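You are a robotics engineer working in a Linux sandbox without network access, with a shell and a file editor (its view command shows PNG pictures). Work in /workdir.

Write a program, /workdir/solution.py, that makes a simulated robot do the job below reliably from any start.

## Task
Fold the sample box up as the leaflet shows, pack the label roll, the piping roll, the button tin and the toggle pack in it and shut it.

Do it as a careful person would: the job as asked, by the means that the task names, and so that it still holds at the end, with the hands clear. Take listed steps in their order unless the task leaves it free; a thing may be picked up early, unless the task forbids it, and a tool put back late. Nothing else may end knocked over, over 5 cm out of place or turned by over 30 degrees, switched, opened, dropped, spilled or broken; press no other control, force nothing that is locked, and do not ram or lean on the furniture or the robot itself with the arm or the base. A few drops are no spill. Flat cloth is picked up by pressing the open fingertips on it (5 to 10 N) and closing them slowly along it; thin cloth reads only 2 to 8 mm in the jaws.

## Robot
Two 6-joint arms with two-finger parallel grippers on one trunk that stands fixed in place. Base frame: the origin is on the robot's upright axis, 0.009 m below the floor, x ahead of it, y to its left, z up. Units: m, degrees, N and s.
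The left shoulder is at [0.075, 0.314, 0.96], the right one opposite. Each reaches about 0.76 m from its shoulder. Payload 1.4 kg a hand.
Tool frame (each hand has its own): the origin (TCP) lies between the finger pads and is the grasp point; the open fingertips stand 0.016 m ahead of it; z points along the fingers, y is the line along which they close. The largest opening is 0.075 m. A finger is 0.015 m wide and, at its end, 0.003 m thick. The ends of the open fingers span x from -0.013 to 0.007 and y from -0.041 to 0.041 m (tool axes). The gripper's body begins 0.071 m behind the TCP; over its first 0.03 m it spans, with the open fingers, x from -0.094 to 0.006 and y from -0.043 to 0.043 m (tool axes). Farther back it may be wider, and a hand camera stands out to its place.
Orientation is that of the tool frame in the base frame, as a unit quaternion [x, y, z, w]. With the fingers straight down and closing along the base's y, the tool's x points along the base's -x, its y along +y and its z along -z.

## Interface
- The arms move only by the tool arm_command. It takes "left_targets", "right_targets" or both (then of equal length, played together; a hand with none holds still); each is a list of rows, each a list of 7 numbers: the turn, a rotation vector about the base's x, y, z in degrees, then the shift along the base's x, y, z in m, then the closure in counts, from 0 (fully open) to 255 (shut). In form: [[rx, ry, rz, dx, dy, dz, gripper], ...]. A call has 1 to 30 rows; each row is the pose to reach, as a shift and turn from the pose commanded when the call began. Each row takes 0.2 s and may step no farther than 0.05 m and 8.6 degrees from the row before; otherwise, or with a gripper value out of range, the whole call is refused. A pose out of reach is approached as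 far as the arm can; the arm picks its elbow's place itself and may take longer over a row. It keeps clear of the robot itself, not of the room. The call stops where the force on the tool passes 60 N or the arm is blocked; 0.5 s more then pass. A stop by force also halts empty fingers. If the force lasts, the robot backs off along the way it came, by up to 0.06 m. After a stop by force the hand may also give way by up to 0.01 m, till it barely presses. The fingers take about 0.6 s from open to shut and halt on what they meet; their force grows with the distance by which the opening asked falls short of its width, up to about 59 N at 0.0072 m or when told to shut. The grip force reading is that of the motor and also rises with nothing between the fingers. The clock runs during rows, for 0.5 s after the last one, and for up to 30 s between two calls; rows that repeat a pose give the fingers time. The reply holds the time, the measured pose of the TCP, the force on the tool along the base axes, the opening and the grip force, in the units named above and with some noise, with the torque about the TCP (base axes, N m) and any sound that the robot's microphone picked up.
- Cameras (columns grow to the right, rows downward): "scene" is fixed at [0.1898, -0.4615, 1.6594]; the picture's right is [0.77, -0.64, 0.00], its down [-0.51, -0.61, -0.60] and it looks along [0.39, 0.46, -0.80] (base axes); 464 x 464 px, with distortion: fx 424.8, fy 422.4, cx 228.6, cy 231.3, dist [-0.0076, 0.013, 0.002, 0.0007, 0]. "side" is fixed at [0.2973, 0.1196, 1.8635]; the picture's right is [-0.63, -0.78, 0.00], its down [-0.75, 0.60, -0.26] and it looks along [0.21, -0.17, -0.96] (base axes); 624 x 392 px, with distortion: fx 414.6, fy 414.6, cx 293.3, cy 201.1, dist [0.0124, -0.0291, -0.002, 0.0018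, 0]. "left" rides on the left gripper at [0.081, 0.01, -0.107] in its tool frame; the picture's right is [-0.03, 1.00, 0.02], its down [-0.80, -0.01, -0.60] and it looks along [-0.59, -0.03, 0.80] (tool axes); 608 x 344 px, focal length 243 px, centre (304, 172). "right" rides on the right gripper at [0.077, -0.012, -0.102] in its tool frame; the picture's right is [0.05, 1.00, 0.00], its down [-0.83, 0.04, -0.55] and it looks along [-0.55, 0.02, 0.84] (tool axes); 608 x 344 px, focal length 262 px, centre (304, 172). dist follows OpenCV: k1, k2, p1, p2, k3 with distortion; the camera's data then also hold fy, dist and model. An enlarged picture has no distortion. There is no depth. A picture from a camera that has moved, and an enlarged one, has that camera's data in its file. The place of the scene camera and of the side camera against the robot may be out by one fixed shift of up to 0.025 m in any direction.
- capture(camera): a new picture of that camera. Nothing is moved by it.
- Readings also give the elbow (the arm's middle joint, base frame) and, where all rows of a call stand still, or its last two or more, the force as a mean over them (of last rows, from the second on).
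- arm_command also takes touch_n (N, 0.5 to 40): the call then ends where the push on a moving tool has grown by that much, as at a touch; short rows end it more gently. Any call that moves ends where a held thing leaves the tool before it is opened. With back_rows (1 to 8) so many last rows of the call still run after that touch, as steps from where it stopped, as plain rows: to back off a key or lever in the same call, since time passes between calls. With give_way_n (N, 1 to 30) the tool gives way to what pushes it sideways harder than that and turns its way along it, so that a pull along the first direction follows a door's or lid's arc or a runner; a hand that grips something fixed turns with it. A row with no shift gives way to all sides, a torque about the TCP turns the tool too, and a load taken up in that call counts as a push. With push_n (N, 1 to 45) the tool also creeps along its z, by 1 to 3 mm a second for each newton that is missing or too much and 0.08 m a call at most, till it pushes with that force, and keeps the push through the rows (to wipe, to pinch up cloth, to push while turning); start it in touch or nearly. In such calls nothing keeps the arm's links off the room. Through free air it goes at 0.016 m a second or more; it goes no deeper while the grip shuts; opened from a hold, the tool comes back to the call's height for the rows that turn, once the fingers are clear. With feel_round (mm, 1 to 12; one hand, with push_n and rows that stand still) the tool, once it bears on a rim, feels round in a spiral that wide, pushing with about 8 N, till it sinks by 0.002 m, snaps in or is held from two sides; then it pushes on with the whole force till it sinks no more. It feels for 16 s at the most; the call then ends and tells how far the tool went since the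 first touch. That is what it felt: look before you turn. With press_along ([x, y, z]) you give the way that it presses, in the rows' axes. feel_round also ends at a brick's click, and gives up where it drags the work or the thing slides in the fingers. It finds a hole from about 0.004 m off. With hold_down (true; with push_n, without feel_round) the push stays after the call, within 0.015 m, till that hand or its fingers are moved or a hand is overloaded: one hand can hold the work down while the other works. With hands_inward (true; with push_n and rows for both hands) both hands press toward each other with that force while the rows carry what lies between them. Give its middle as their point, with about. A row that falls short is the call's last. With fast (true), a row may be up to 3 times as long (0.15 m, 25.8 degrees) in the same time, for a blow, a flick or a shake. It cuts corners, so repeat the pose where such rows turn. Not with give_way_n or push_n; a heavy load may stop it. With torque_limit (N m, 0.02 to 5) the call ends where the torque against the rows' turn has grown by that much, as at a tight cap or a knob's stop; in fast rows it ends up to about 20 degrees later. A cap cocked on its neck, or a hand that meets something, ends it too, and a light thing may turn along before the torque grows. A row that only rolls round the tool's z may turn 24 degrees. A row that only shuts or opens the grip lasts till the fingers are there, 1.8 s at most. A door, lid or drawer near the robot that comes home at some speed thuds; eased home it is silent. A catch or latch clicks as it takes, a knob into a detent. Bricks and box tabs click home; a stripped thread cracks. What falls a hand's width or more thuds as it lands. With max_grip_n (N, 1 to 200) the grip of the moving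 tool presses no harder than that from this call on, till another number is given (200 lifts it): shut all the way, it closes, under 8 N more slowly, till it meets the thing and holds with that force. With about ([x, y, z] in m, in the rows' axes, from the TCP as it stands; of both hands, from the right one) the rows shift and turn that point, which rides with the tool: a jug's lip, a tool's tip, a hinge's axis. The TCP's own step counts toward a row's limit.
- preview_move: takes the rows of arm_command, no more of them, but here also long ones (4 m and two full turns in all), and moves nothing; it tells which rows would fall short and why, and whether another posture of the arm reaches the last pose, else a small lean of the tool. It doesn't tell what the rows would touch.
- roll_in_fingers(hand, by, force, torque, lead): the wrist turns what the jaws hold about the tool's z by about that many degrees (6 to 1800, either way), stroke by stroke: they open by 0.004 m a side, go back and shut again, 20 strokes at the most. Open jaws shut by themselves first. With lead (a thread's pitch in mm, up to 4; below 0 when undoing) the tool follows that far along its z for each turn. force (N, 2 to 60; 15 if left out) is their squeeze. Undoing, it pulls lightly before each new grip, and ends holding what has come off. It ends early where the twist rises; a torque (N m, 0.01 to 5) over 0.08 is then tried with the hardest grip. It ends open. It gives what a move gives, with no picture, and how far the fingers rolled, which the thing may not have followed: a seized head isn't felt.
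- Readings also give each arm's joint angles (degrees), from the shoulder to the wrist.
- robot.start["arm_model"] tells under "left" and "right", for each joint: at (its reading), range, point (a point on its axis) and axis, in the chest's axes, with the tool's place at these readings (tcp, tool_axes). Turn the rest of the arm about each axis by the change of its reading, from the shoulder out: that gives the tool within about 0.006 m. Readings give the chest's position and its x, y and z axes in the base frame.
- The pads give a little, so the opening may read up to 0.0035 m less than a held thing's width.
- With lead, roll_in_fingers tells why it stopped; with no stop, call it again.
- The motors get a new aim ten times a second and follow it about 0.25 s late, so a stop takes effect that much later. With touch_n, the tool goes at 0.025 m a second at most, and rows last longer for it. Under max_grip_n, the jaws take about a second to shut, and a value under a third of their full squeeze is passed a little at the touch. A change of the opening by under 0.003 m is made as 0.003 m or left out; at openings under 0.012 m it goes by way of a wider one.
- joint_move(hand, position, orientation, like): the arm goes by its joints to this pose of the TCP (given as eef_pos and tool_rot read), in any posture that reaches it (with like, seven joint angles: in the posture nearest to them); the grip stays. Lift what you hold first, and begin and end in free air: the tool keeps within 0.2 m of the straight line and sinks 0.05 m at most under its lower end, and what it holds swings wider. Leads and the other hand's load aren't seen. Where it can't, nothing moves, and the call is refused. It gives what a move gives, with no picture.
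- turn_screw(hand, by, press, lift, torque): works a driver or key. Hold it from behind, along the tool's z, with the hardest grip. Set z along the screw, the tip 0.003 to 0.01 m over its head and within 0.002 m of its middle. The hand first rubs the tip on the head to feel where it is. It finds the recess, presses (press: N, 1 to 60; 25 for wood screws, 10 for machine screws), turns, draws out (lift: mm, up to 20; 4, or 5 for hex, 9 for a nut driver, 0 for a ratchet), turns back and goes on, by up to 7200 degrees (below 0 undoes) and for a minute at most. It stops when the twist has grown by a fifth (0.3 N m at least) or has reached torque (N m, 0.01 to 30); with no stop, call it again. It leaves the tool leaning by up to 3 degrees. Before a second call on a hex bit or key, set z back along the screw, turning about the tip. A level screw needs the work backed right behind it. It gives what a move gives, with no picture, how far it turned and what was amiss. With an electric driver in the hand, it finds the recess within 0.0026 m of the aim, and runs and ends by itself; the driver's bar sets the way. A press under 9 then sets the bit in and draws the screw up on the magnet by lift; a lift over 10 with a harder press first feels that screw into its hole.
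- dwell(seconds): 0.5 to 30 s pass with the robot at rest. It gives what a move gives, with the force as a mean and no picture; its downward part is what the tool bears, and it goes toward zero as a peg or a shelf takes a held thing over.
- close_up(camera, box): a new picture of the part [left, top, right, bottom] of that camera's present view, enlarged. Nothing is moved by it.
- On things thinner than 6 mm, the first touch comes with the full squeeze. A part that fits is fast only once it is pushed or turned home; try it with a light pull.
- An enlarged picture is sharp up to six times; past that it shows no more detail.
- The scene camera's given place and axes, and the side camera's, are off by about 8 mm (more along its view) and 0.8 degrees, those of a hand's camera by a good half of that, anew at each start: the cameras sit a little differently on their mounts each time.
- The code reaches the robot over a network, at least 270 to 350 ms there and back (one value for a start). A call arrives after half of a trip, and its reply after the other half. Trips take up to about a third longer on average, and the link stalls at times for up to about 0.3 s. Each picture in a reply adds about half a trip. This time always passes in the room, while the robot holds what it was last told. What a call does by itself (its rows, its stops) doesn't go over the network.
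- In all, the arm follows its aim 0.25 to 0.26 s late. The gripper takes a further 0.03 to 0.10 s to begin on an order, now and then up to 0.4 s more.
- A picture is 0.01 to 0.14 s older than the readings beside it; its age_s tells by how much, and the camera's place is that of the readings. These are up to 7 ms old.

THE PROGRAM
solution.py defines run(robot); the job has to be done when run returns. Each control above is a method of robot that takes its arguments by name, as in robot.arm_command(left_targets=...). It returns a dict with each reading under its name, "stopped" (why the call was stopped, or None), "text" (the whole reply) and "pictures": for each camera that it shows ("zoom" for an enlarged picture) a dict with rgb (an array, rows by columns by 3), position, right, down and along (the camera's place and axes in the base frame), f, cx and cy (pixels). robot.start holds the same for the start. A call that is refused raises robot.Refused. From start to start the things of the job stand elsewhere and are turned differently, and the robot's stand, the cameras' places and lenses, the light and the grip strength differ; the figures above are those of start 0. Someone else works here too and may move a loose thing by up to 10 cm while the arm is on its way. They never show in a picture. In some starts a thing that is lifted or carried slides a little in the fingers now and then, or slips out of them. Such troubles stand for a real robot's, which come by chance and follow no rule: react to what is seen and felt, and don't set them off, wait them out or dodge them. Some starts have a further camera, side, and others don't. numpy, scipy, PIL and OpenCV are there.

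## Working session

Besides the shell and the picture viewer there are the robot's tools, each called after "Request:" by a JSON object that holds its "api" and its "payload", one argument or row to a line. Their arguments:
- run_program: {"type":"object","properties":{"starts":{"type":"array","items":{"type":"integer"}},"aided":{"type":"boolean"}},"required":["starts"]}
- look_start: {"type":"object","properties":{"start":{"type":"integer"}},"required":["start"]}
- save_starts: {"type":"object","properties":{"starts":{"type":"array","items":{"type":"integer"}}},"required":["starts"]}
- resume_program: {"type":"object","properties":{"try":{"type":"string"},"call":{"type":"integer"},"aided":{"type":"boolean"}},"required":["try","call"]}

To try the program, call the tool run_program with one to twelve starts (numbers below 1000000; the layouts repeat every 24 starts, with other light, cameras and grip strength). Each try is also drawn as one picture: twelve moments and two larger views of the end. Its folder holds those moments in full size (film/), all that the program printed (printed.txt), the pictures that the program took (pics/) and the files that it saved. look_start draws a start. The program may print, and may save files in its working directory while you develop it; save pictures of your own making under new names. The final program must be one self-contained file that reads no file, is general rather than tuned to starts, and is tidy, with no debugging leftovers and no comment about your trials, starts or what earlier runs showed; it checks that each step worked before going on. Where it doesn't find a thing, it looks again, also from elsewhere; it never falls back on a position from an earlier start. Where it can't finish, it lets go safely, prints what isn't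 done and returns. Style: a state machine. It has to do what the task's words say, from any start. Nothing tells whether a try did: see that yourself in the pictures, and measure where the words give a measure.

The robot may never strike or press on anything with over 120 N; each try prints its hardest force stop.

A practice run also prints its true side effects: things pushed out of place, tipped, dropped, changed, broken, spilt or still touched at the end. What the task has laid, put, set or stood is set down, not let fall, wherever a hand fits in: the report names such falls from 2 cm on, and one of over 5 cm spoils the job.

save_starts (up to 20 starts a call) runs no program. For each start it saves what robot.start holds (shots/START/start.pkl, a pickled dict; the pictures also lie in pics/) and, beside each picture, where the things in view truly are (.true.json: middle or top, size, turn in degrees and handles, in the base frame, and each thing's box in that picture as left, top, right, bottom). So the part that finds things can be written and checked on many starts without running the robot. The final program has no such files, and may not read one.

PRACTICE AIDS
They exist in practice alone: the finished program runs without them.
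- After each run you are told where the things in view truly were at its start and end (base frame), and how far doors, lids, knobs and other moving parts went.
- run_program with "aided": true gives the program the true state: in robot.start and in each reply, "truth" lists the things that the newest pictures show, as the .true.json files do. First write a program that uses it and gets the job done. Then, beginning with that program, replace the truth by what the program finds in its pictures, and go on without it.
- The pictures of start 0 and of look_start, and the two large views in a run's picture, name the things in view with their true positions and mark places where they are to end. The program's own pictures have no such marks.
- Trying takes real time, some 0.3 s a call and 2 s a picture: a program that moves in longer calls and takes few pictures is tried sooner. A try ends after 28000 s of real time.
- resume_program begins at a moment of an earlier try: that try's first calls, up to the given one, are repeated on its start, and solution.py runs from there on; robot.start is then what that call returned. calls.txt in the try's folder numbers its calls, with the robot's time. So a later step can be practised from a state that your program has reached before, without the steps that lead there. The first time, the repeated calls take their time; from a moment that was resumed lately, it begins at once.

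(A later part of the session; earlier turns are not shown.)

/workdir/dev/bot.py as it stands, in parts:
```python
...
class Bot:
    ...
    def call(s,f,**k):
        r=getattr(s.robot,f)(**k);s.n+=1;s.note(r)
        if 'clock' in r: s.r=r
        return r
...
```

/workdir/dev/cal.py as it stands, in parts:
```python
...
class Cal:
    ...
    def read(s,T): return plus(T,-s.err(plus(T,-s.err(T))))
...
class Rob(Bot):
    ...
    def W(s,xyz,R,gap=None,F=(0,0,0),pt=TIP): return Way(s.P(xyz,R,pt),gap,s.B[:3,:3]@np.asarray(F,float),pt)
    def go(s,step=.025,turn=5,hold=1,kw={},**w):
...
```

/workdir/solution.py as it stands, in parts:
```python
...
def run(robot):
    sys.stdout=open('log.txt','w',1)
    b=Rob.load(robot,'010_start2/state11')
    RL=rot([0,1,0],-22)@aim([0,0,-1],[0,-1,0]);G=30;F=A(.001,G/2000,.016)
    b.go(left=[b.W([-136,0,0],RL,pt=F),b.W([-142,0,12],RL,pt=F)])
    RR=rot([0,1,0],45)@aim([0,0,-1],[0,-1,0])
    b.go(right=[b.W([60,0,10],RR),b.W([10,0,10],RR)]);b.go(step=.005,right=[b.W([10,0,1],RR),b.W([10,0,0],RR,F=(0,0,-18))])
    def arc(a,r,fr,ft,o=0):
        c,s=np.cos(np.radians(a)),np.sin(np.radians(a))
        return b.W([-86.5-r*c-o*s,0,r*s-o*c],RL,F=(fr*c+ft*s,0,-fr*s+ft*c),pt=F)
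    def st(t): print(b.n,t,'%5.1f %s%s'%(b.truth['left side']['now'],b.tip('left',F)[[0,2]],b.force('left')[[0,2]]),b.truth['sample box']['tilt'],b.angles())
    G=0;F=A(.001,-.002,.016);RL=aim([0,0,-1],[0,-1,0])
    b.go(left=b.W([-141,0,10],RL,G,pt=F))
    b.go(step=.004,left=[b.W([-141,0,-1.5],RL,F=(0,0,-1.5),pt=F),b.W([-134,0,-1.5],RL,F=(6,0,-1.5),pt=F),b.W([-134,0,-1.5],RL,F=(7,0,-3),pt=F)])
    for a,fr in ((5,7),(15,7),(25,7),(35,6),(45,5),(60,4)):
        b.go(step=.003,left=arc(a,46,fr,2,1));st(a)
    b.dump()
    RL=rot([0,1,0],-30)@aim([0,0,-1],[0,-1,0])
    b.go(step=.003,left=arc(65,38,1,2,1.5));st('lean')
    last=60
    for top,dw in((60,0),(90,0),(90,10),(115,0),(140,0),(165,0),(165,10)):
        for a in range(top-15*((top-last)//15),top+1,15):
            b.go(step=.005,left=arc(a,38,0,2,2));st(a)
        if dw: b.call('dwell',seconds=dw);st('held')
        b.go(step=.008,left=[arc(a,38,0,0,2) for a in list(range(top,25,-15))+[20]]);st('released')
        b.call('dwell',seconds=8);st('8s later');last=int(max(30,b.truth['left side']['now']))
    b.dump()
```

Request:
{"api": "resume_program", "payload": {
  "try": "010_start2",
  "call": 11,
  "aided": true
}}

```text
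start 2: the program ran to its end; ended at 217 s after 73 calls; force stops 0; side effects: trim box is still touched; picture: runs/013_start2/film.png
truly, at the start (base frame, m): sample box middle [0.395, -0.072, 0.741], turned -75.0 degrees; label roll middle [0.477, 0.178, 0.75]; sample box inside top [0.397, -0.071, 0.742], turned -75.0 degrees; piping roll middle [0.305, 0.258, 0.75]; button tin middle [0.242, -0.261, 0.749], turned 76.0 degrees; toggle pack middle [0.202, -0.356, 0.749], turned -4.0 degrees; sample box right front ear middle [0.33, -0.203, 0.741], turned to -0.0 degrees (shut 90.0, open 0.0); sample box right side middle [0.424, -0.178, 0.741], turned to 0.0 degrees (shut 90.0, open 0.0); sample box wall top middle [0.277, -0.103, 0.741], turned to -0.0 degrees (shut 90.0, open 0.0); sample box inner wall middle [0.252, -0.11, 0.741], turned to 0.0 degrees (shut 90.0, open 0.0); sample box front wall middle [0.303, -0.096, 0.741], turned to -0.0 degrees (shut 90.0, open 0.0); sample box left front ear middle [0.273, 0.01, 0.741], turned to -0.0 degrees (shut 90.0, open 0.0); sample box left side middle [0.367, 0.035, 0.741], turned to 0.0 degrees (shut 90.0, open 0.0); sample box right back ear middle [0.515, -0.153, 0.741], turned to 0.0 degrees (shut 90.0, open 0.0); sample box left back ear middle [0.459, 0.059, 0.741], turned to 0.0 degrees (shut 90.0, open 0.0); sample box back wall middle [0.487, -0.047, 0.741], turned to -0.0 degrees (shut 90.0, open 0.0)
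truly, at the end (base frame, m): sample box middle [0.395, -0.072, 0.741], turned -75.0 degrees; label roll middle [0.477, 0.178, 0.75]; sample box inside top [0.397, -0.071, 0.742], turned -75.0 degrees; piping roll middle [0.305, 0.258, 0.75]; button tin middle [0.242, -0.261, 0.749], turned 76.0 degrees; toggle pack middle [0.202, -0.356, 0.749], turned -4.0 degrees; sample box left side middle [0.367, 0.035, 0.741], turned to 0.0 degrees (shut 90.0, open 0.0); sample box right side middle [0.424, -0.178, 0.741], turned to 0.0 degrees (shut 90.0, open 0.0); sample box back wall middle [0.487, -0.047, 0.741], turned to 0.0 degrees (shut 90.0, open 0.0); sample box front wall middle [0.303, -0.096, 0.741], turned to -0.0 degrees (shut 90.0, open 0.0); sample box left back ear middle [0.459, 0.059, 0.741], turned to 0.0 degrees (shut 90.0, open 0.0); sample box left front ear middle [0.273, 0.01, 0.741], turned to 0.0 degrees (shut 90.0, open 0.0); sample box wall top middle [0.277, -0.103, 0.741], turned to -0.0 degrees (shut 90.0, open 0.0); sample box right back ear middle [0.515, -0.154, 0.741], turned to 0.0 degrees (shut 90.0, open 0.0); sample box right front ear middle [0.329, -0.203, 0.741], turned to -0.0 degrees (shut 90.0, open 0.0); sample box inner wall middle [0.252, -0.11, 0.741], turned to 0.0 degrees (shut 90.0, open 0.0)
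truly, parts that move: sample box right front ear turns from 90 (shut) to 0 (open) degrees: -0 at the start, -0 to -0 on the way, -0 at the end; sample box right side turns from 90 (shut) to 0 (open) degrees: 0 at the start, 0 to 0 on the way, 0 at the end; sample box wall top turns from 90 (shut) to 0 (open) degrees: -0 at the start, -0 to -0 on the way, -0 at the end; sample box inner wall turns from 90 (shut) to 0 (open) degrees: 0 at the start, 0 to 0 on the way, 0 at the end; sample box front wall turns from 90 (shut) to 0 (open) degrees: -0 at the start, -0 to -0 on the way, -0 at the end; sample box left front ear turns from 90 (shut) to 0 (open) degrees: -0 at the start, -0 to -0 on the way, 0 at the end; sample box left side turns from 90 (shut) to 0 (open) degrees: 0 at the start, 0 to 15 on the way, 0 at the end; sample box right back ear turns from 90 (shut) to 0 (open) degrees: 0 at the start, 0 to 0 on the way, 0 at the end
```

```bash
cd /workdir && L=$(./last); cat $L/log.txt | cut -c1-70
```

```text
17 5   3.0 [-131.2    3.2][7.2 0.3] 0 left side=3
18 15   7.6 [-130.1    7.3][6.6 1.2] 0 left side=8
19 25  11.8 [-129.7   10.4][6.4 1.2] 0 left side=12
20 35  15.0 [-129.2   13.4][5.2 2.3] 0 left side=15
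21 45   0.0 [-86.7  37.5][-0.1  0.4] 0 
22 60   0.0 [-88.7  38.1][-0.3  0.8] 0 
STATE 22
23 lean   0.0 [-94.8  39.6][-0.1  0.9] 0 
24 60   0.0 [-98.5  36.6][-0.6  1.7] 0 
25 released   0.0 [-122.8   10.4][-0.1  0.4] 0 
26 8s later   0.0 [-122.6   10.5][ 0.3 -0.2] 0 
27 30   0.0 [-111.3   25.1][-0.5  2. ] 0 
28 45   0.0 [-105.4   34.3][-0.5  1.5] 0 
29 60   0.0 [-97.5  40.5][-0.   0.7] 0 
30 75   0.0 [-87.6  44.4][-0.2  0.3] 0 
31 90   0.0 [-79.6  44.1][ 0.4 -0.6] 0 
32 released   0.0 [-122.9   10.8][-0.4  0.9] 0 
33 8s later   0.0 [-122.7   10.9][-0.3  0.6] 0 
34 30   0.0 [-110.1   26.7][-0.1  1. ] 0 
35 45   0.0 [-104.2   34.5][-0.4  1. ] 0 
36 60   0.0 [-96.7  40.4][-0.2  0.5] 0 
37 75   0.0 [-87.4  44.1][ 0.4 -0.6] 0 
38 90   0.0 [-79.5  43.8][-0.2  0.4] 0 
39 held   0.0 [-79.5  43.7][-0.2  0.4] 0 
40 released   0.0 [-122.7   11.2][ 0.2 -0.1] 0 
41 8s later   0.0 [-122.4   11.3][ 0.1 -0.1] 0 
42 40   0.0 [-107.9   30.9][-1.   2.7] 0 
43 55   0.0 [-101.    36.4][-0.1  1.6] 0 
44 70   0.0 [-91.3  41.2][-0.2  0.8] 0 
45 85   0.0 [-81.2  44.8][-0.   0.2] 0 
46 100   0.0 [-74.4  42.2][ 0.9 -1.1] 0 
47 115   0.0 [-67.5  36.8][ 0.2 -0.3] 0 
48 released   0.0 [-122.7   10.4][-0.3  0.9] 0 
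49 8s later   0.0 [-122.4   10.3][-0.5  1.1] 0 
50 35   0.0 [-109.    29.1][0.  0.6] 0 
51 50   0.0 [-101.    36.6][-0.5  0.8] 0 
52 65   0.0 [-93.8  40.3][ 0.3 -0.4] 0 
53 80   0.0 [-84.7  44.2][-0.  -0.1] 0 
54 95   0.0 [-76.5  43.4][ 0.7 -1.2] 0 
55 110   0.0 [-69.4  38.4][-0.6  0.4] 0 
56 125   0.0 [-61.9  31.8][-0.4  0.2] 0 
57 140   0.0 [-57.2  22.9][-0.7  0.3] 0 
58 released   0.0 [-122.8    9.8][-0.7  1. ] 0 
59 8s later   0.0 [-122.6    9.9][-0.6  0.7] 0 
60 30   0.0 [-110.9   26.4][ 0.4 -0. ] 0 
61 45   0.0 [-103.6   33.9][-0.3  0.5] 0 
62 60   0.0 [-95.3  39.5][-0.6  0.6] 0 
63 75   0.0 [-87.5  42.5][-0.2 -0.1] 0 
64 90   0.0 [-78.8  43.5][-0.7  1. ] 0 
65 105   0.0 [-71.9  40.1][ 0.2 -0.5] 0 
66 120   0.0 [-64.6  33.8][ 0.1 -0.5] 0 
67 135   0.0 [-59.7  25. ][ 0.2 -0.7] 0 
68 150   0.0 [-56.4  15.3][ 0.2 -0.6] 0 
69 165   0.0 [-53.7   5.1][ 0.3 -1.2] 0 
70 released   0.0 [-122.5   10.8][-0.2  0.6] 0 
71 8s later   0.0 [-122.4   10.9][-0.2  0.6] 0 
72 30   0.0 [-112.4   24.8][0.5 0.3] 0 
73 45   0.0 [-103.3   35.2][0.4 0. ] 0 
74 60   0.0 [-95.9  40.3][-0.6  0.6] 0 
75 75   0.0 [-87.2  44.1][-0.1  0.1] 0 
76 90   0.0 [-79.9  43.7][-0.2  0. ] 0 
77 105   0.0 [-71.6  41.1][ 0.3 -0.4] 0 
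78 120   0.0 [-65.7  34.6][-0.5  0.8] 0 
79 135   0.0 [-59.2  26.2][ 0.4 -0.5] 0 
80 150   0.0 [-56.1  15.8][-0.1 -0.3] 0 
81 165   0.0 [-54.8   4.8][ 0.5 -1.3] 0 
82 held   0.0 [-54.8   4.8][ 0.5 -1.3] 0 
83 released   0.0 [-122.9   10.1][-0.5  1.3] 0 
84 8s later   0.0 [-122.8   10.1][-0.5  1.3] 0 
STATE 84
```

```bash
cd /workdir && python3 - <<'EOF'
s=open('solution.py').read()
s=s.replace("""    for a,fr in ((5,7),(15,7),(25,7),(35,6),(45,5),(60,4)):
        b.go(step=.003,left=arc(a,46,fr,2,1));st(a)
""","""    for a,fr in ((0,11),(6,11),(12,11),(18,11),(24,11),(30,10),(38,9),(46,8),(55,7)):
        b.go(step=.003,left=arc(a,45,fr,min(.24*a,4),1),right=b.W([10,0,0],RR,F=(-4,0,-20)));st(a)
        if a>10 and b.truth['left side']['now']<2: return
""").replace("arc(65,38,1,2,1.5)","arc(65,38,1,4,1.5)").replace("arc(a,38,0,2,2)","arc(a,38,0,4,2)").replace("b.call('dwell',seconds=8);st('8s later')","b.call('dwell',seconds=8);st('8s later')\n        if b.truth['left side']['now']<5: return\n        pass")
open('solution.py','w').write(s)
EOF
```

```text
(no output)
```

Request:
{"api": "resume_program", "payload": {
  "try": "010_start2",
  "call": 11,
  "aided": true
}}

```text
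start 2: the program ran to its end; ended at 221 s after 76 calls; force stops 0; side effects: trim box is still touched; trim box left side is still touched; picture: runs/014_start2/film.png
truly, at the start (base frame, m): sample box middle [0.395, -0.072, 0.741], turned -75.0 degrees; label roll middle [0.477, 0.178, 0.75]; sample box inside top [0.397, -0.071, 0.742], turned -75.0 degrees; piping roll middle [0.305, 0.258, 0.75]; button tin middle [0.242, -0.261, 0.749], turned 76.0 degrees; toggle pack middle [0.202, -0.356, 0.749], turned -4.0 degrees; sample box right front ear middle [0.33, -0.203, 0.741], turned to -0.0 degrees (shut 90.0, open 0.0); sample box right side middle [0.424, -0.178, 0.741], turned to 0.0 degrees (shut 90.0, open 0.0); sample box wall top middle [0.277, -0.103, 0.741], turned to -0.0 degrees (shut 90.0, open 0.0); sample box inner wall middle [0.252, -0.11, 0.741], turned to 0.0 degrees (shut 90.0, open 0.0); sample box front wall middle [0.303, -0.096, 0.741], turned to -0.0 degrees (shut 90.0, open 0.0); sample box left front ear middle [0.273, 0.01, 0.741], turned to -0.0 degrees (shut 90.0, open 0.0); sample box left side middle [0.367, 0.035, 0.741], turned to 0.0 degrees (shut 90.0, open 0.0); sample box right back ear middle [0.515, -0.153, 0.741], turned to 0.0 degrees (shut 90.0, open 0.0); sample box left back ear middle [0.459, 0.059, 0.741], turned to 0.0 degrees (shut 90.0, open 0.0); sample box back wall middle [0.487, -0.047, 0.741], turned to -0.0 degrees (shut 90.0, open 0.0)
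truly, at the end (base frame, m): sample box middle [0.395, -0.071, 0.741], turned -75.0 degrees; label roll middle [0.477, 0.178, 0.75]; sample box inside top [0.397, -0.071, 0.742], turned -75.0 degrees; piping roll middle [0.305, 0.258, 0.75]; button tin middle [0.242, -0.261, 0.749], turned 76.0 degrees; toggle pack middle [0.202, -0.356, 0.749], turned -4.0 degrees; sample box left side middle [0.367, 0.034, 0.748], turned to 18.3 degrees (shut 90.0, open 0.0); sample box right side middle [0.424, -0.178, 0.741], turned to 0.0 degrees (shut 90.0, open 0.0); sample box front wall middle [0.303, -0.096, 0.741], turned to 0.0 degrees (shut 90.0, open 0.0); sample box back wall middle [0.487, -0.047, 0.741], turned to 0.0 degrees (shut 90.0, open 0.0); sample box left back ear middle [0.459, 0.058, 0.748], turned to -0.9 degrees (shut 90.0, open 0.0); sample box left front ear middle [0.273, 0.009, 0.748], turned to -0.9 degrees (shut 90.0, open 0.0); sample box wall top middle [0.277, -0.103, 0.741], turned to -0.0 degrees (shut 90.0, open 0.0); sample box right back ear middle [0.515, -0.153, 0.741], turned to 0.0 degrees (shut 90.0, open 0.0); sample box right front ear middle [0.33, -0.203, 0.741], turned to -0.0 degrees (shut 90.0, open 0.0); sample box inner wall middle [0.252, -0.11, 0.741], turned to -0.0 degrees (shut 90.0, open 0.0)
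truly, parts that move: sample box right front ear turns from 90 (shut) to 0 (open) degrees: -0 at the start, -0 to -0 on the way, -0 at the end; sample box right side turns from 90 (shut) to 0 (open) degrees: 0 at the start, 0 to 0 on the way, 0 at the end; sample box wall top turns from 90 (shut) to 0 (open) degrees: -0 at the start, -0 to -0 on the way, -0 at the end; sample box inner wall turns from 90 (shut) to 0 (open) degrees: 0 at the start, 0 to 0 on the way, -0 at the end; sample box front wall turns from 90 (shut) to 0 (open) degrees: -0 at the start, -0 to -0 on the way, 0 at the end; sample box left front ear turns from 90 (shut) to 0 (open) degrees: -0 at the start, -3.3 to -0 on the way, -0.9 at the end; sample box left side turns from 90 (shut) to 0 (open) degrees: 0 at the start, 0 to 136.5 on the way, 18.3 at the end; sample box right back ear turns from 90 (shut) to 0 (open) degrees: 0 at the start, 0 to 0 on the way, 0 at the end
```

```bash
cd /workdir && L=$(./last); cat $L/log.txt | cut -c1-52
```

```text
17 0   0.0 [-130.2   -1.1][10.9 -0.7] 0 
18 6   0.1 [-129.6    1. ][10.7  0.1] 0 
19 12   5.1 [-129.2    5.3][10.8  1.1] 0 left side=5
20 18   9.6 [-128.2    9.4][10.9  1.7] 0 left side=1
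21 24  11.7 [-128.1   11.2][10.7  1.2] 0 left side=1
22 30  13.4 [-127.7   12.5][9.6 1.8] 0 left side=13
23 38  19.7 [-126.7   17.2][8.8 0.8] 0 left side=20
24 46  26.0 [-124.8   21.6][8.1 0.1] 0 left side=26
25 55  41.7 [-118.8   30.1][ 7.7 -3.2] 0 left side=4
STATE 25
26 lean  32.8 [-123.3   28.1][ 9.7 -0.4] 0 left side
27 60  32.5 [-123.5   26.6][8.  2.2] 0 left side=32
28 released  10.4 [-132.4    8.2][ 3.4 -1. ] 0 left 
29 8s later  10.3 [-132.4    8.1][ 3.3 -1. ] 0 left 
30 30  19.9 [-128.7   18.5][6.  0.7] 0 left side=20
31 45  32.5 [-123.9   27.9][ 7.9 -1.4] 0 left side=3
32 60  39.1 [-120.2   32.2][10.4 -3.7] 0 left side=3
33 75  40.4 [-119.1   31.6][11.9 -5.1] 0 left side=4
34 90  55.7 [-109.9   39.6][14. -8.] 0 left side=56
35 released  13.5 [-131.8   10.5][ 5.  -3.9] 0 left 
36 8s later  13.3 [-131.8   10.3][ 4.9 -3.8] 0 left 
37 30  28.2 [-125.8   24.4][ 7.4 -2. ] 0 left side=2
38 45  53.5 [-113.2   40. ][ 8.  -3.5] 0 left side=5
39 60  80.2 [-93.9  49.2][ 3.7 -1.9] 0 left side=80
40 75  90.2 [-85.7  48.8][ 3.4 -2.1] 0 left side=90
41 90 100.7 [-77.   48.3][ 3.  -1.7] 0 left side=101
42 held 100.9 [-76.9  48.2][ 2.6 -1.2] 0 left side=1
43 released  16.1 [-131.    12.8][ 6.1 -6.4] 0 left 
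44 8s later  15.2 [-131.1   12.1][ 5.9 -6.1] 0 left 
45 40  45.5 [-117.8   36. ][ 6.6 -1.2] 0 left side=4
46 55  76.5 [-96.7  48.6][ 3.4 -1.3] 0 left side=76
47 70  88.2 [-87.4  48.9][ 2.5 -0.8] 0 left side=88
48 85  96.7 [-80.6  48.6][ 2.9 -1.3] 0 left side=97
49 100 107.6 [-71.4  46.6][ 2.2 -1.1] 0 left side=10
50 115 119.3 [-62.8  42.7][ 1.8 -1.5] 0 left side=11
51 released  15.2 [-131.3   12.1][ 7.2 -8. ] 0 left 
52 8s later  14.9 [-131.4   11.9][ 6.8 -7.4] 0 left 
53 35  33.1 [-123.9   28. ][ 7.3 -1.5] 0 left side=3
54 50  68.1 [-103.1   45.9][ 4.7 -1.5] 0 left side=6
55 65  84.6 [-90.3  48.5][ 3.2 -1.7] 0 left side=85
56 80  94.1 [-82.5  49.1][ 2.8 -1.3] 0 left side=94
57 95 105.0 [-73.8  47.5][ 2.5 -1.7] 0 left side=105
58 110 115.5 [-65.5  44.4][ 3.1 -3.3] 0 left side=11
59 125 127.5 [-57.4  38.8][ 2.  -2.9] 0 left side=12
60 140 136.5 [-52.1  33. ][ 2.6 -4.2] 0 left back ea
61 released  32.4 [-125.5   24.2][  8.3 -10.7] 0 lef
62 8s later  15.5 [-131.1   12.1][ 6.3 -6.9] 0 left 
63 30  31.3 [-124.6   26.7][ 7.  -1.2] 0 left back e
64 45  65.2 [-105.2   45.2][ 5.  -1.3] 0 left back e
65 60  53.7 [-87.2  54.1][0.9 0.7] 0 left back ear=-
66 75  51.6 [-77.1  53.7][ 0.9 -0.7] 0 left back ear
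67 90  51.6 [-70.8  50.8][ 0.4 -0. ] 0 left back ear
68 105  51.6 [-64.4  46. ][ 1.5 -1.5] 0 left back ea
69 120  51.6 [-60.7  36.8][ 0.3 -0.3] 0 left back ea
70 135  51.6 [-56.   26.5][ 0.2 -0.5] 0 left back ea
71 150  51.6 [-55.5  13.6][-0.4 -0.5] 0 left back ea
72 165  51.6 [-57.7   2.8][ 1.2 -2.9] 0 left back ea
73 released  19.9 [-118.6   15.9][-0.2 -0.9] 0 left 
74 8s later  18.7 [-119.    15.1][ 0.2 -1.6] 0 left 
75 30  35.6 [-104.6   34.6][0.1 2. ] 0 left back ear
76 45  35.7 [-95.3  43. ][-0.5  2. ] 0 left back ear
77 60  35.7 [-85.3  49.2][-0.9  1.8] 0 left back ear
78 75  35.7 [-76.8  53.5][-0.1  0.5] 0 left back ear
79 90  35.7 [-69.9  51.1][ 0.8 -1.2] 0 left back ear
80 105  35.7 [-64.8  45.2][ 0.7 -0.6] 0 left back ea
81 120  35.7 [-60.9  36.4][ 0.9 -0.6] 0 left back ea
82 135  35.7 [-58.   25.7][ 0.6 -0.7] 0 left back ea
83 150  35.7 [-57.3  12.2][-0.1 -0.1] 0 left back ea
84 165  35.7 [-58.5   2.7][ 0.8 -2.2] 0 left back ea
85 held  35.7 [-58.5   2.7][ 0.8 -2. ] 0 left back e
86 released  18.3 [-119.1   15.3][-0.5 -0.5] 0 left 
87 8s later  18.3 [-119.1   15.2][-0.5 -0.5] 0 left 
STATE 87
```

```bash
cd /workdir && ls -la . dev && cat dev/kin.py dev/bot.py
```

```text
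.:
total 48
drwxr-xr-x  8 agent agent 4096 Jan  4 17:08 .
drwxr-xr-x 22 root  root  4096 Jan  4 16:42 ..
drwxr-xr-x  3 agent agent 4096 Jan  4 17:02 dev
-rwxr-xr-x  1 agent agent   45 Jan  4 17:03 last
-rw-r--r--  1 agent agent  525 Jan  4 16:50 mont.py
drwxr-xr-x  2 agent agent 4096 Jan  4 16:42 pics
drwxr-xr-x 17 agent agent 4096 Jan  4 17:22 runs
drwxr-xr-x 14 agent agent 4096 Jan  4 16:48 shots
-rw-r--r--  1 agent agent 1915 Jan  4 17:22 solution.py
drwxr-xr-x  3 agent agent 4096 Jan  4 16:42 start0
drwxr-xr-x  2 agent agent 4096 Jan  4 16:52 v

dev:
total 40
drwxr-xr-x 3 agent agent 4096 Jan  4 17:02 .
drwxr-xr-x 8 agent agent 4096 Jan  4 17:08 ..
drwxr-xr-x 2 agent agent 4096 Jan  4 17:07 __pycache__
-rw-r--r-- 1 agent agent 5317 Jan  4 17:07 bot.py
-rw-r--r-- 1 agent agent 6242 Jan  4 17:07 cal.py
-rw-r--r-- 1 agent agent 5980 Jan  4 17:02 flat.py
-rw-r--r-- 1 agent agent 2765 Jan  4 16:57 kin.py
import numpy as np
from scipy.spatial.transform import Rotation as Ro
A=lambda *v: np.array(v,float)
def unit(v): v=np.asarray(v,float); return v/np.linalg.norm(v)
def rot(ax,deg): return Ro.from_rotvec(unit(ax)*np.radians(deg)).as_matrix()
def rz(d): return rot([0,0,1],d)
def rv(R): return Ro.from_matrix(R).as_rotvec(degrees=True)
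def pose(p,R=np.eye(3)):
    T=np.eye(4);T[:3,:3]=R;T[:3,3]=p;return T
def fk_model(m,q):
    T=np.eye(4)
    for j in range(7):
        if j==2: continue
        R=rot(m['axis'][j],q[j]-m['at'][j]);p=np.array(m['point'][j]);T=T@pose(p-R@p,R)
    T=T@pose(m['tcp'],np.array(m['tool_axes']).T);T[2,3]+=.96
    return T
L1,L2,L3,L4,OFF=.264,np.hypot(.245,.06),.0739,.1662,.0445
BEND=np.degrees(np.arctan2(.06,.245))
LIM=A([-148,173],[-88,118],[2,175],[-88,88],[2,178],[-118,118])
def ik(hand,T,full=False):
    s=1 if hand=='left' else -1
    x,z=T[:3,0],T[:3,2]
    W=T[:3,3]-OFF*x-L4*z-A(.06,.3*s,.96)
    az=np.arctan2(W[1],W[0]);r=A(np.cos(az),np.sin(az),0);n=A(-r[1],r[0],0)
    d=unit(z-(z@n)*n);P=W-L3*d
    u,w=P@r-.02,P[2];D=np.hypot(u,w)
    c=(D*D-L1*L1-L2*L2)/(2*L1*L2)
    e=np.arccos(np.clip(c,-1,1))
    q2=np.degrees(np.arctan2(u,w)-np.arctan2(L2*np.sin(e),L1+L2*np.cos(e)))
    q3=np.degrees(e)+BEND
    q4=np.degrees(np.arctan2(d@r,d[2]))%360-q2-q3
    q5=90+s*np.degrees(np.arcsin(z@n))
    a5=np.cross(n,d)
    q6=-s*np.degrees(np.arctan2(np.cross(a5,x)@z,a5@x))
    q=A(-s*np.degrees(az),q2,q3,q4,q5,q6)
    if c>1: q[2]=-1000*(D-L1-L2)
    if full:
        B=A(.06,.3*s,.96);E=B+.02*r+L1*(np.sin(np.radians(q2))*r+np.cos(np.radians(q2))*A(0,0,1))
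        return q,dict(S=B+.02*r,E=E,P=P+B,W=W+B,n=n,a5=a5,d=d,B=B)
    return q
def margin(hand,T):
    q=ik(hand,T);m=np.minimum(q-LIM[:,0],LIM[:,1]-q);m[2]=min(q[2]-25,m[2]);return m.min()
def _ry(a): c,s=np.cos(a),np.sin(a);return np.array([[c,0,s],[0,1,0],[-s,0,c]])
def _rz(a): c,s=np.cos(a),np.sin(a);return np.array([[c,-s,0],[s,c,0],[0,0,1]])
def _rx(a): c,s=np.cos(a),np.sin(a);return np.array([[1,0,0],[0,c,-s],[0,s,c]])
def fk(hand,q,full=False):
    s=1 if hand=='left' else -1;q=np.radians(q)
    B=A(.06,.3*s,.96);R1=_rz(-s*q[0]);S=B+.02*R1[:,0]
    E=S+L1*(R1@_ry(q[1]))[:,2];P=E+L2*(R1@_ry(q[1]+q[2]-np.radians(BEND)))[:,2]
    R4=R1@_ry(q[1]+q[2]+q[3]);W=P+L3*R4[:,2]
    R=R4@_rx(-s*(q[4]-np.pi/2))@_rz(-s*q[5])
    T=pose(W+L4*R[:,2]+OFF*R[:,0],R)
    if full: return T,np.array([B,S,E,P,W,W]),np.array([[0,0,-s],R1[:,1],R1[:,1],R1[:,1],-s*R4[:,0],-s*R[:,2]])
    return T
def gravity(hand,q):
    T,p,a=fk(hand,q,True);g=A(0,0,-9.81)
    m=[(1,1.4,(p[1]+p[2])/2),(2,1.0,(p[2]+p[3])/2),(3,.45,p[4]),(4,.4,p[4]),(5,.6,p[4]+.075*T[:3,2]+.003*T[:3,0])]
    return np.array([sum(np.cross(c-p[j],w*g)@a[j] for k,w,c in m if k>=j) for j in range(6)])
import pickle,time
from kin import *
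from PIL import Image
np.set_printoptions(precision=1,suppress=True,linewidth=200)
HANDS=('left','right')
DOWN=np.diag([-1.,1,-1])
def proj(p,X):
    d=np.asarray(X)-p['position']; z=d@p['along']
    return np.stack([p['cx']+p['f']*(d@p['right'])/z,p['cy']+p.get('fy',p['f'])*(d@p['down'])/z],-1),z
def read_pose(r,h): return pose(r[h+'_eef_pos'],Ro.from_quat(r[h+'_tool_rot']).as_matrix())
def blend(a,b,t):
    return pose(a[:3,3]*(1-t)+b[:3,3]*t,Ro.from_rotvec(rv(b[:3,:3]@a[:3,:3].T)*t,degrees=True).as_matrix()@a[:3,:3])
class Bot:
    def __init__(s,robot):
        s.robot=robot;s.r=robot.start;s.n=0
        s.cmd={h:read_pose(s.r,h) for h in HANDS};s.grip={h:0 for h in HANDS}
        s.cams=dict(s.r['pictures']);s.truth={};s.note(s.r)
    def note(s,r):
        s.seen={t['name'].replace('sample box ',''):t for t in r.get('truth',[])}
        s.truth.update(s.seen)
    def call(s,f,**k):
        r=getattr(s.robot,f)(**k);s.n+=1;s.note(r)
        if 'clock' in r: s.r=r
        return r
    def at(s,h): return read_pose(s.r,h)
    def play(s,rows,**kw):
        n=max(len(v) for v in rows.values())
        rows={h:v+[v[-1]]*(n-len(v)) for h,v in rows.items()}
        for i in range(0,n,30):
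            a={h+'_targets':[[*map(float,rv(T[:3,:3]@s.cmd[h][:3,:3].T)),*map(float,T[:3,3]-s.cmd[h][:3,3]),float(g)] for T,g in v[i:i+30]] for h,v in rows.items()}
            r=s.call('arm_command',**a,**kw)
            for h,v in rows.items(): s.cmd[h],s.grip[h]=v[i:i+30][-1]
            ex=[l for l in r['text'].split('\n') if not l.startswith(('left_','right_','chest','clock','left joints','right joints','stops so far','stopped'))]
            if ex or r['stopped']: print('  #',s.n,str(r['stopped'])[:90],ex)
            if r['stopped']:
                for h in rows: s.cmd[h]=s.at(h)
                return r
        return r
    def move(s,step=.025,turn=7,hold=0,kw={},**w):
        w={h:(v if isinstance(v,list) else [v]) for h,v in w.items()}
        m=max(len(v) for v in w.values())
        cur={h:(s.cmd[h],s.grip[h]) for h in w};rows={h:[] for h in w}
        for k in range(m):
            nx={}
            for h,v in w.items():
                e=v[min(k,len(v)-1)];nx[h]=e if isinstance(e,tuple) else (e,cur[h][1])
            n=max(int(np.ceil(max(np.linalg.norm(nx[h][0][:3,3]-cur[h][0][:3,3])/step,np.linalg.norm(rv(nx[h][0][:3,:3]@cur[h][0][:3,:3].T))/turn,1e-6))) for h in w)
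            for h in w: rows[h]+=[(blend(cur[h][0],nx[h][0],(i+1)/n),cur[h][1]+(nx[h][1]-cur[h][1])*(i+1)/n) for i in range(n)]
            cur=nx
        for h in w:
            rows[h]+=[rows[h][-1]]*hold
            mm=[margin(h,T) for T,_ in rows[h]]
            if min(mm)<0: print('  !reach',h,int(np.argmin(mm)),len(mm),ik(h,rows[h][int(np.argmin(mm))][0]))
        return s.play(rows,**kw)
    def save(s,name,p):
        p=dict(p);p['truth']=dict(s.truth);p['read']={h:s.at(h) for h in HANDS};p['cmd']=dict(s.cmd);p['r']={k:v for k,v in s.r.items() if k not in('pictures','truth')}
        pickle.dump(p,open(name+'.pkl','wb'));Image.fromarray(p['rgb']).save(name+'.png');return p
    def cap(s,cam,name=None):
        p=s.call('capture',camera=cam)['pictures'][cam];s.cams[cam]=p
        return s.save(name or '%03d_%s'%(s.n,cam),p)
    def zoom(s,cam,X,rad,name=None):
        p=s.cams[cam];u,d=proj(p,X);r=rad*p['f']/d;H,W=p['rgb'].shape[:2]
        box=[max(0,int(u[0]-r)),max(0,int(u[1]-r)),min(W,int(u[0]+r)),min(H,int(u[1]+r))]
        return s.save(name or '%03d_z%s'%(s.n+1,cam),s.call('close_up',camera=cam,box=box)['pictures']['zoom'])
    def angles(s): return ' '.join('%s=%.0f'%(n,t['now']) for n,t in sorted(s.seen.items()) if 'now' in t and abs(t['now'])>.4)
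    def show(s,tag=''):
        b=s.truth.get('sample box',{})
        print('[%d]'%s.n,tag,'|',s.angles(),'| box',b.get('centre'),b.get('yaw'),b.get('tilt'))
        for h in HANDS: print('     ',h[0],'lag',(s.at(h)[:3,3]-s.cmd[h][:3,3])*1000,rv(s.at(h)[:3,:3]@s.cmd[h][:3,:3].T),'F',s.r[h+'_contact_force'],'gap %.1f'%(1000*s.r[h+'_finger_gap']))
PARTS={'left side':(-110.2,0),'right side':(110.2,0),'front wall':(0,-95.2),'back wall':(0,95.1),'lid':(0,184.9),'lid flap':(0,270.7),'inner wall':(0,-148.3),'wall top':(0,-122),
'left front ear':(-110,-97.4),'right front ear':(110,-97.4),'left back ear':(-110,94.85),'right back ear':(110,94.85),'left lid wing':(-99.5,188.4),'right lid wing':(99.5,188.4),'sample box':(0,0)}
PIV={'left side':(-86.45,0),'right side':(86.45,0),'front wall':(0,-71.7),'back wall':(0,71.7)}
def true_box(T,flat=False):
    a=[(0,0)];b=[T['sample box']['centre'][:2]]
    for n,t in T.items():
        if n in PIV: a.append(PIV[n]);b.append(t['pivot'][:2])
        if flat and n in PARTS: a.append(PARTS[n]);b.append(t['centre'][:2])
    a=np.array(a)@[1,1j]/1000;b=np.array(b)@[1,1j];y0=np.radians(T['sample box']['yaw'])
    k=np.sum((b-b.mean())*np.conj(a-a.mean()))+.003*np.exp(1j*y0);k/=abs(k);c=b.mean()-k*a.mean()
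    return pose([c.real,c.imag,T['sample box']['centre'][2]],rz(np.degrees(np.angle(k))))
def aim(z,x):
    z=unit(z);y=unit(np.cross(z,x));return np.c_[np.cross(y,z),y,z]
def jac(h,q,pt=np.zeros(3)):
    T,p,a=fk(h,q,True);return np.r_[np.cross(a,T[:3,3]+T[:3,:3]@pt-p).T,a.T]
def read_q(r,h):
    T=read_pose(r,h);q=ik(h,T);return q
```

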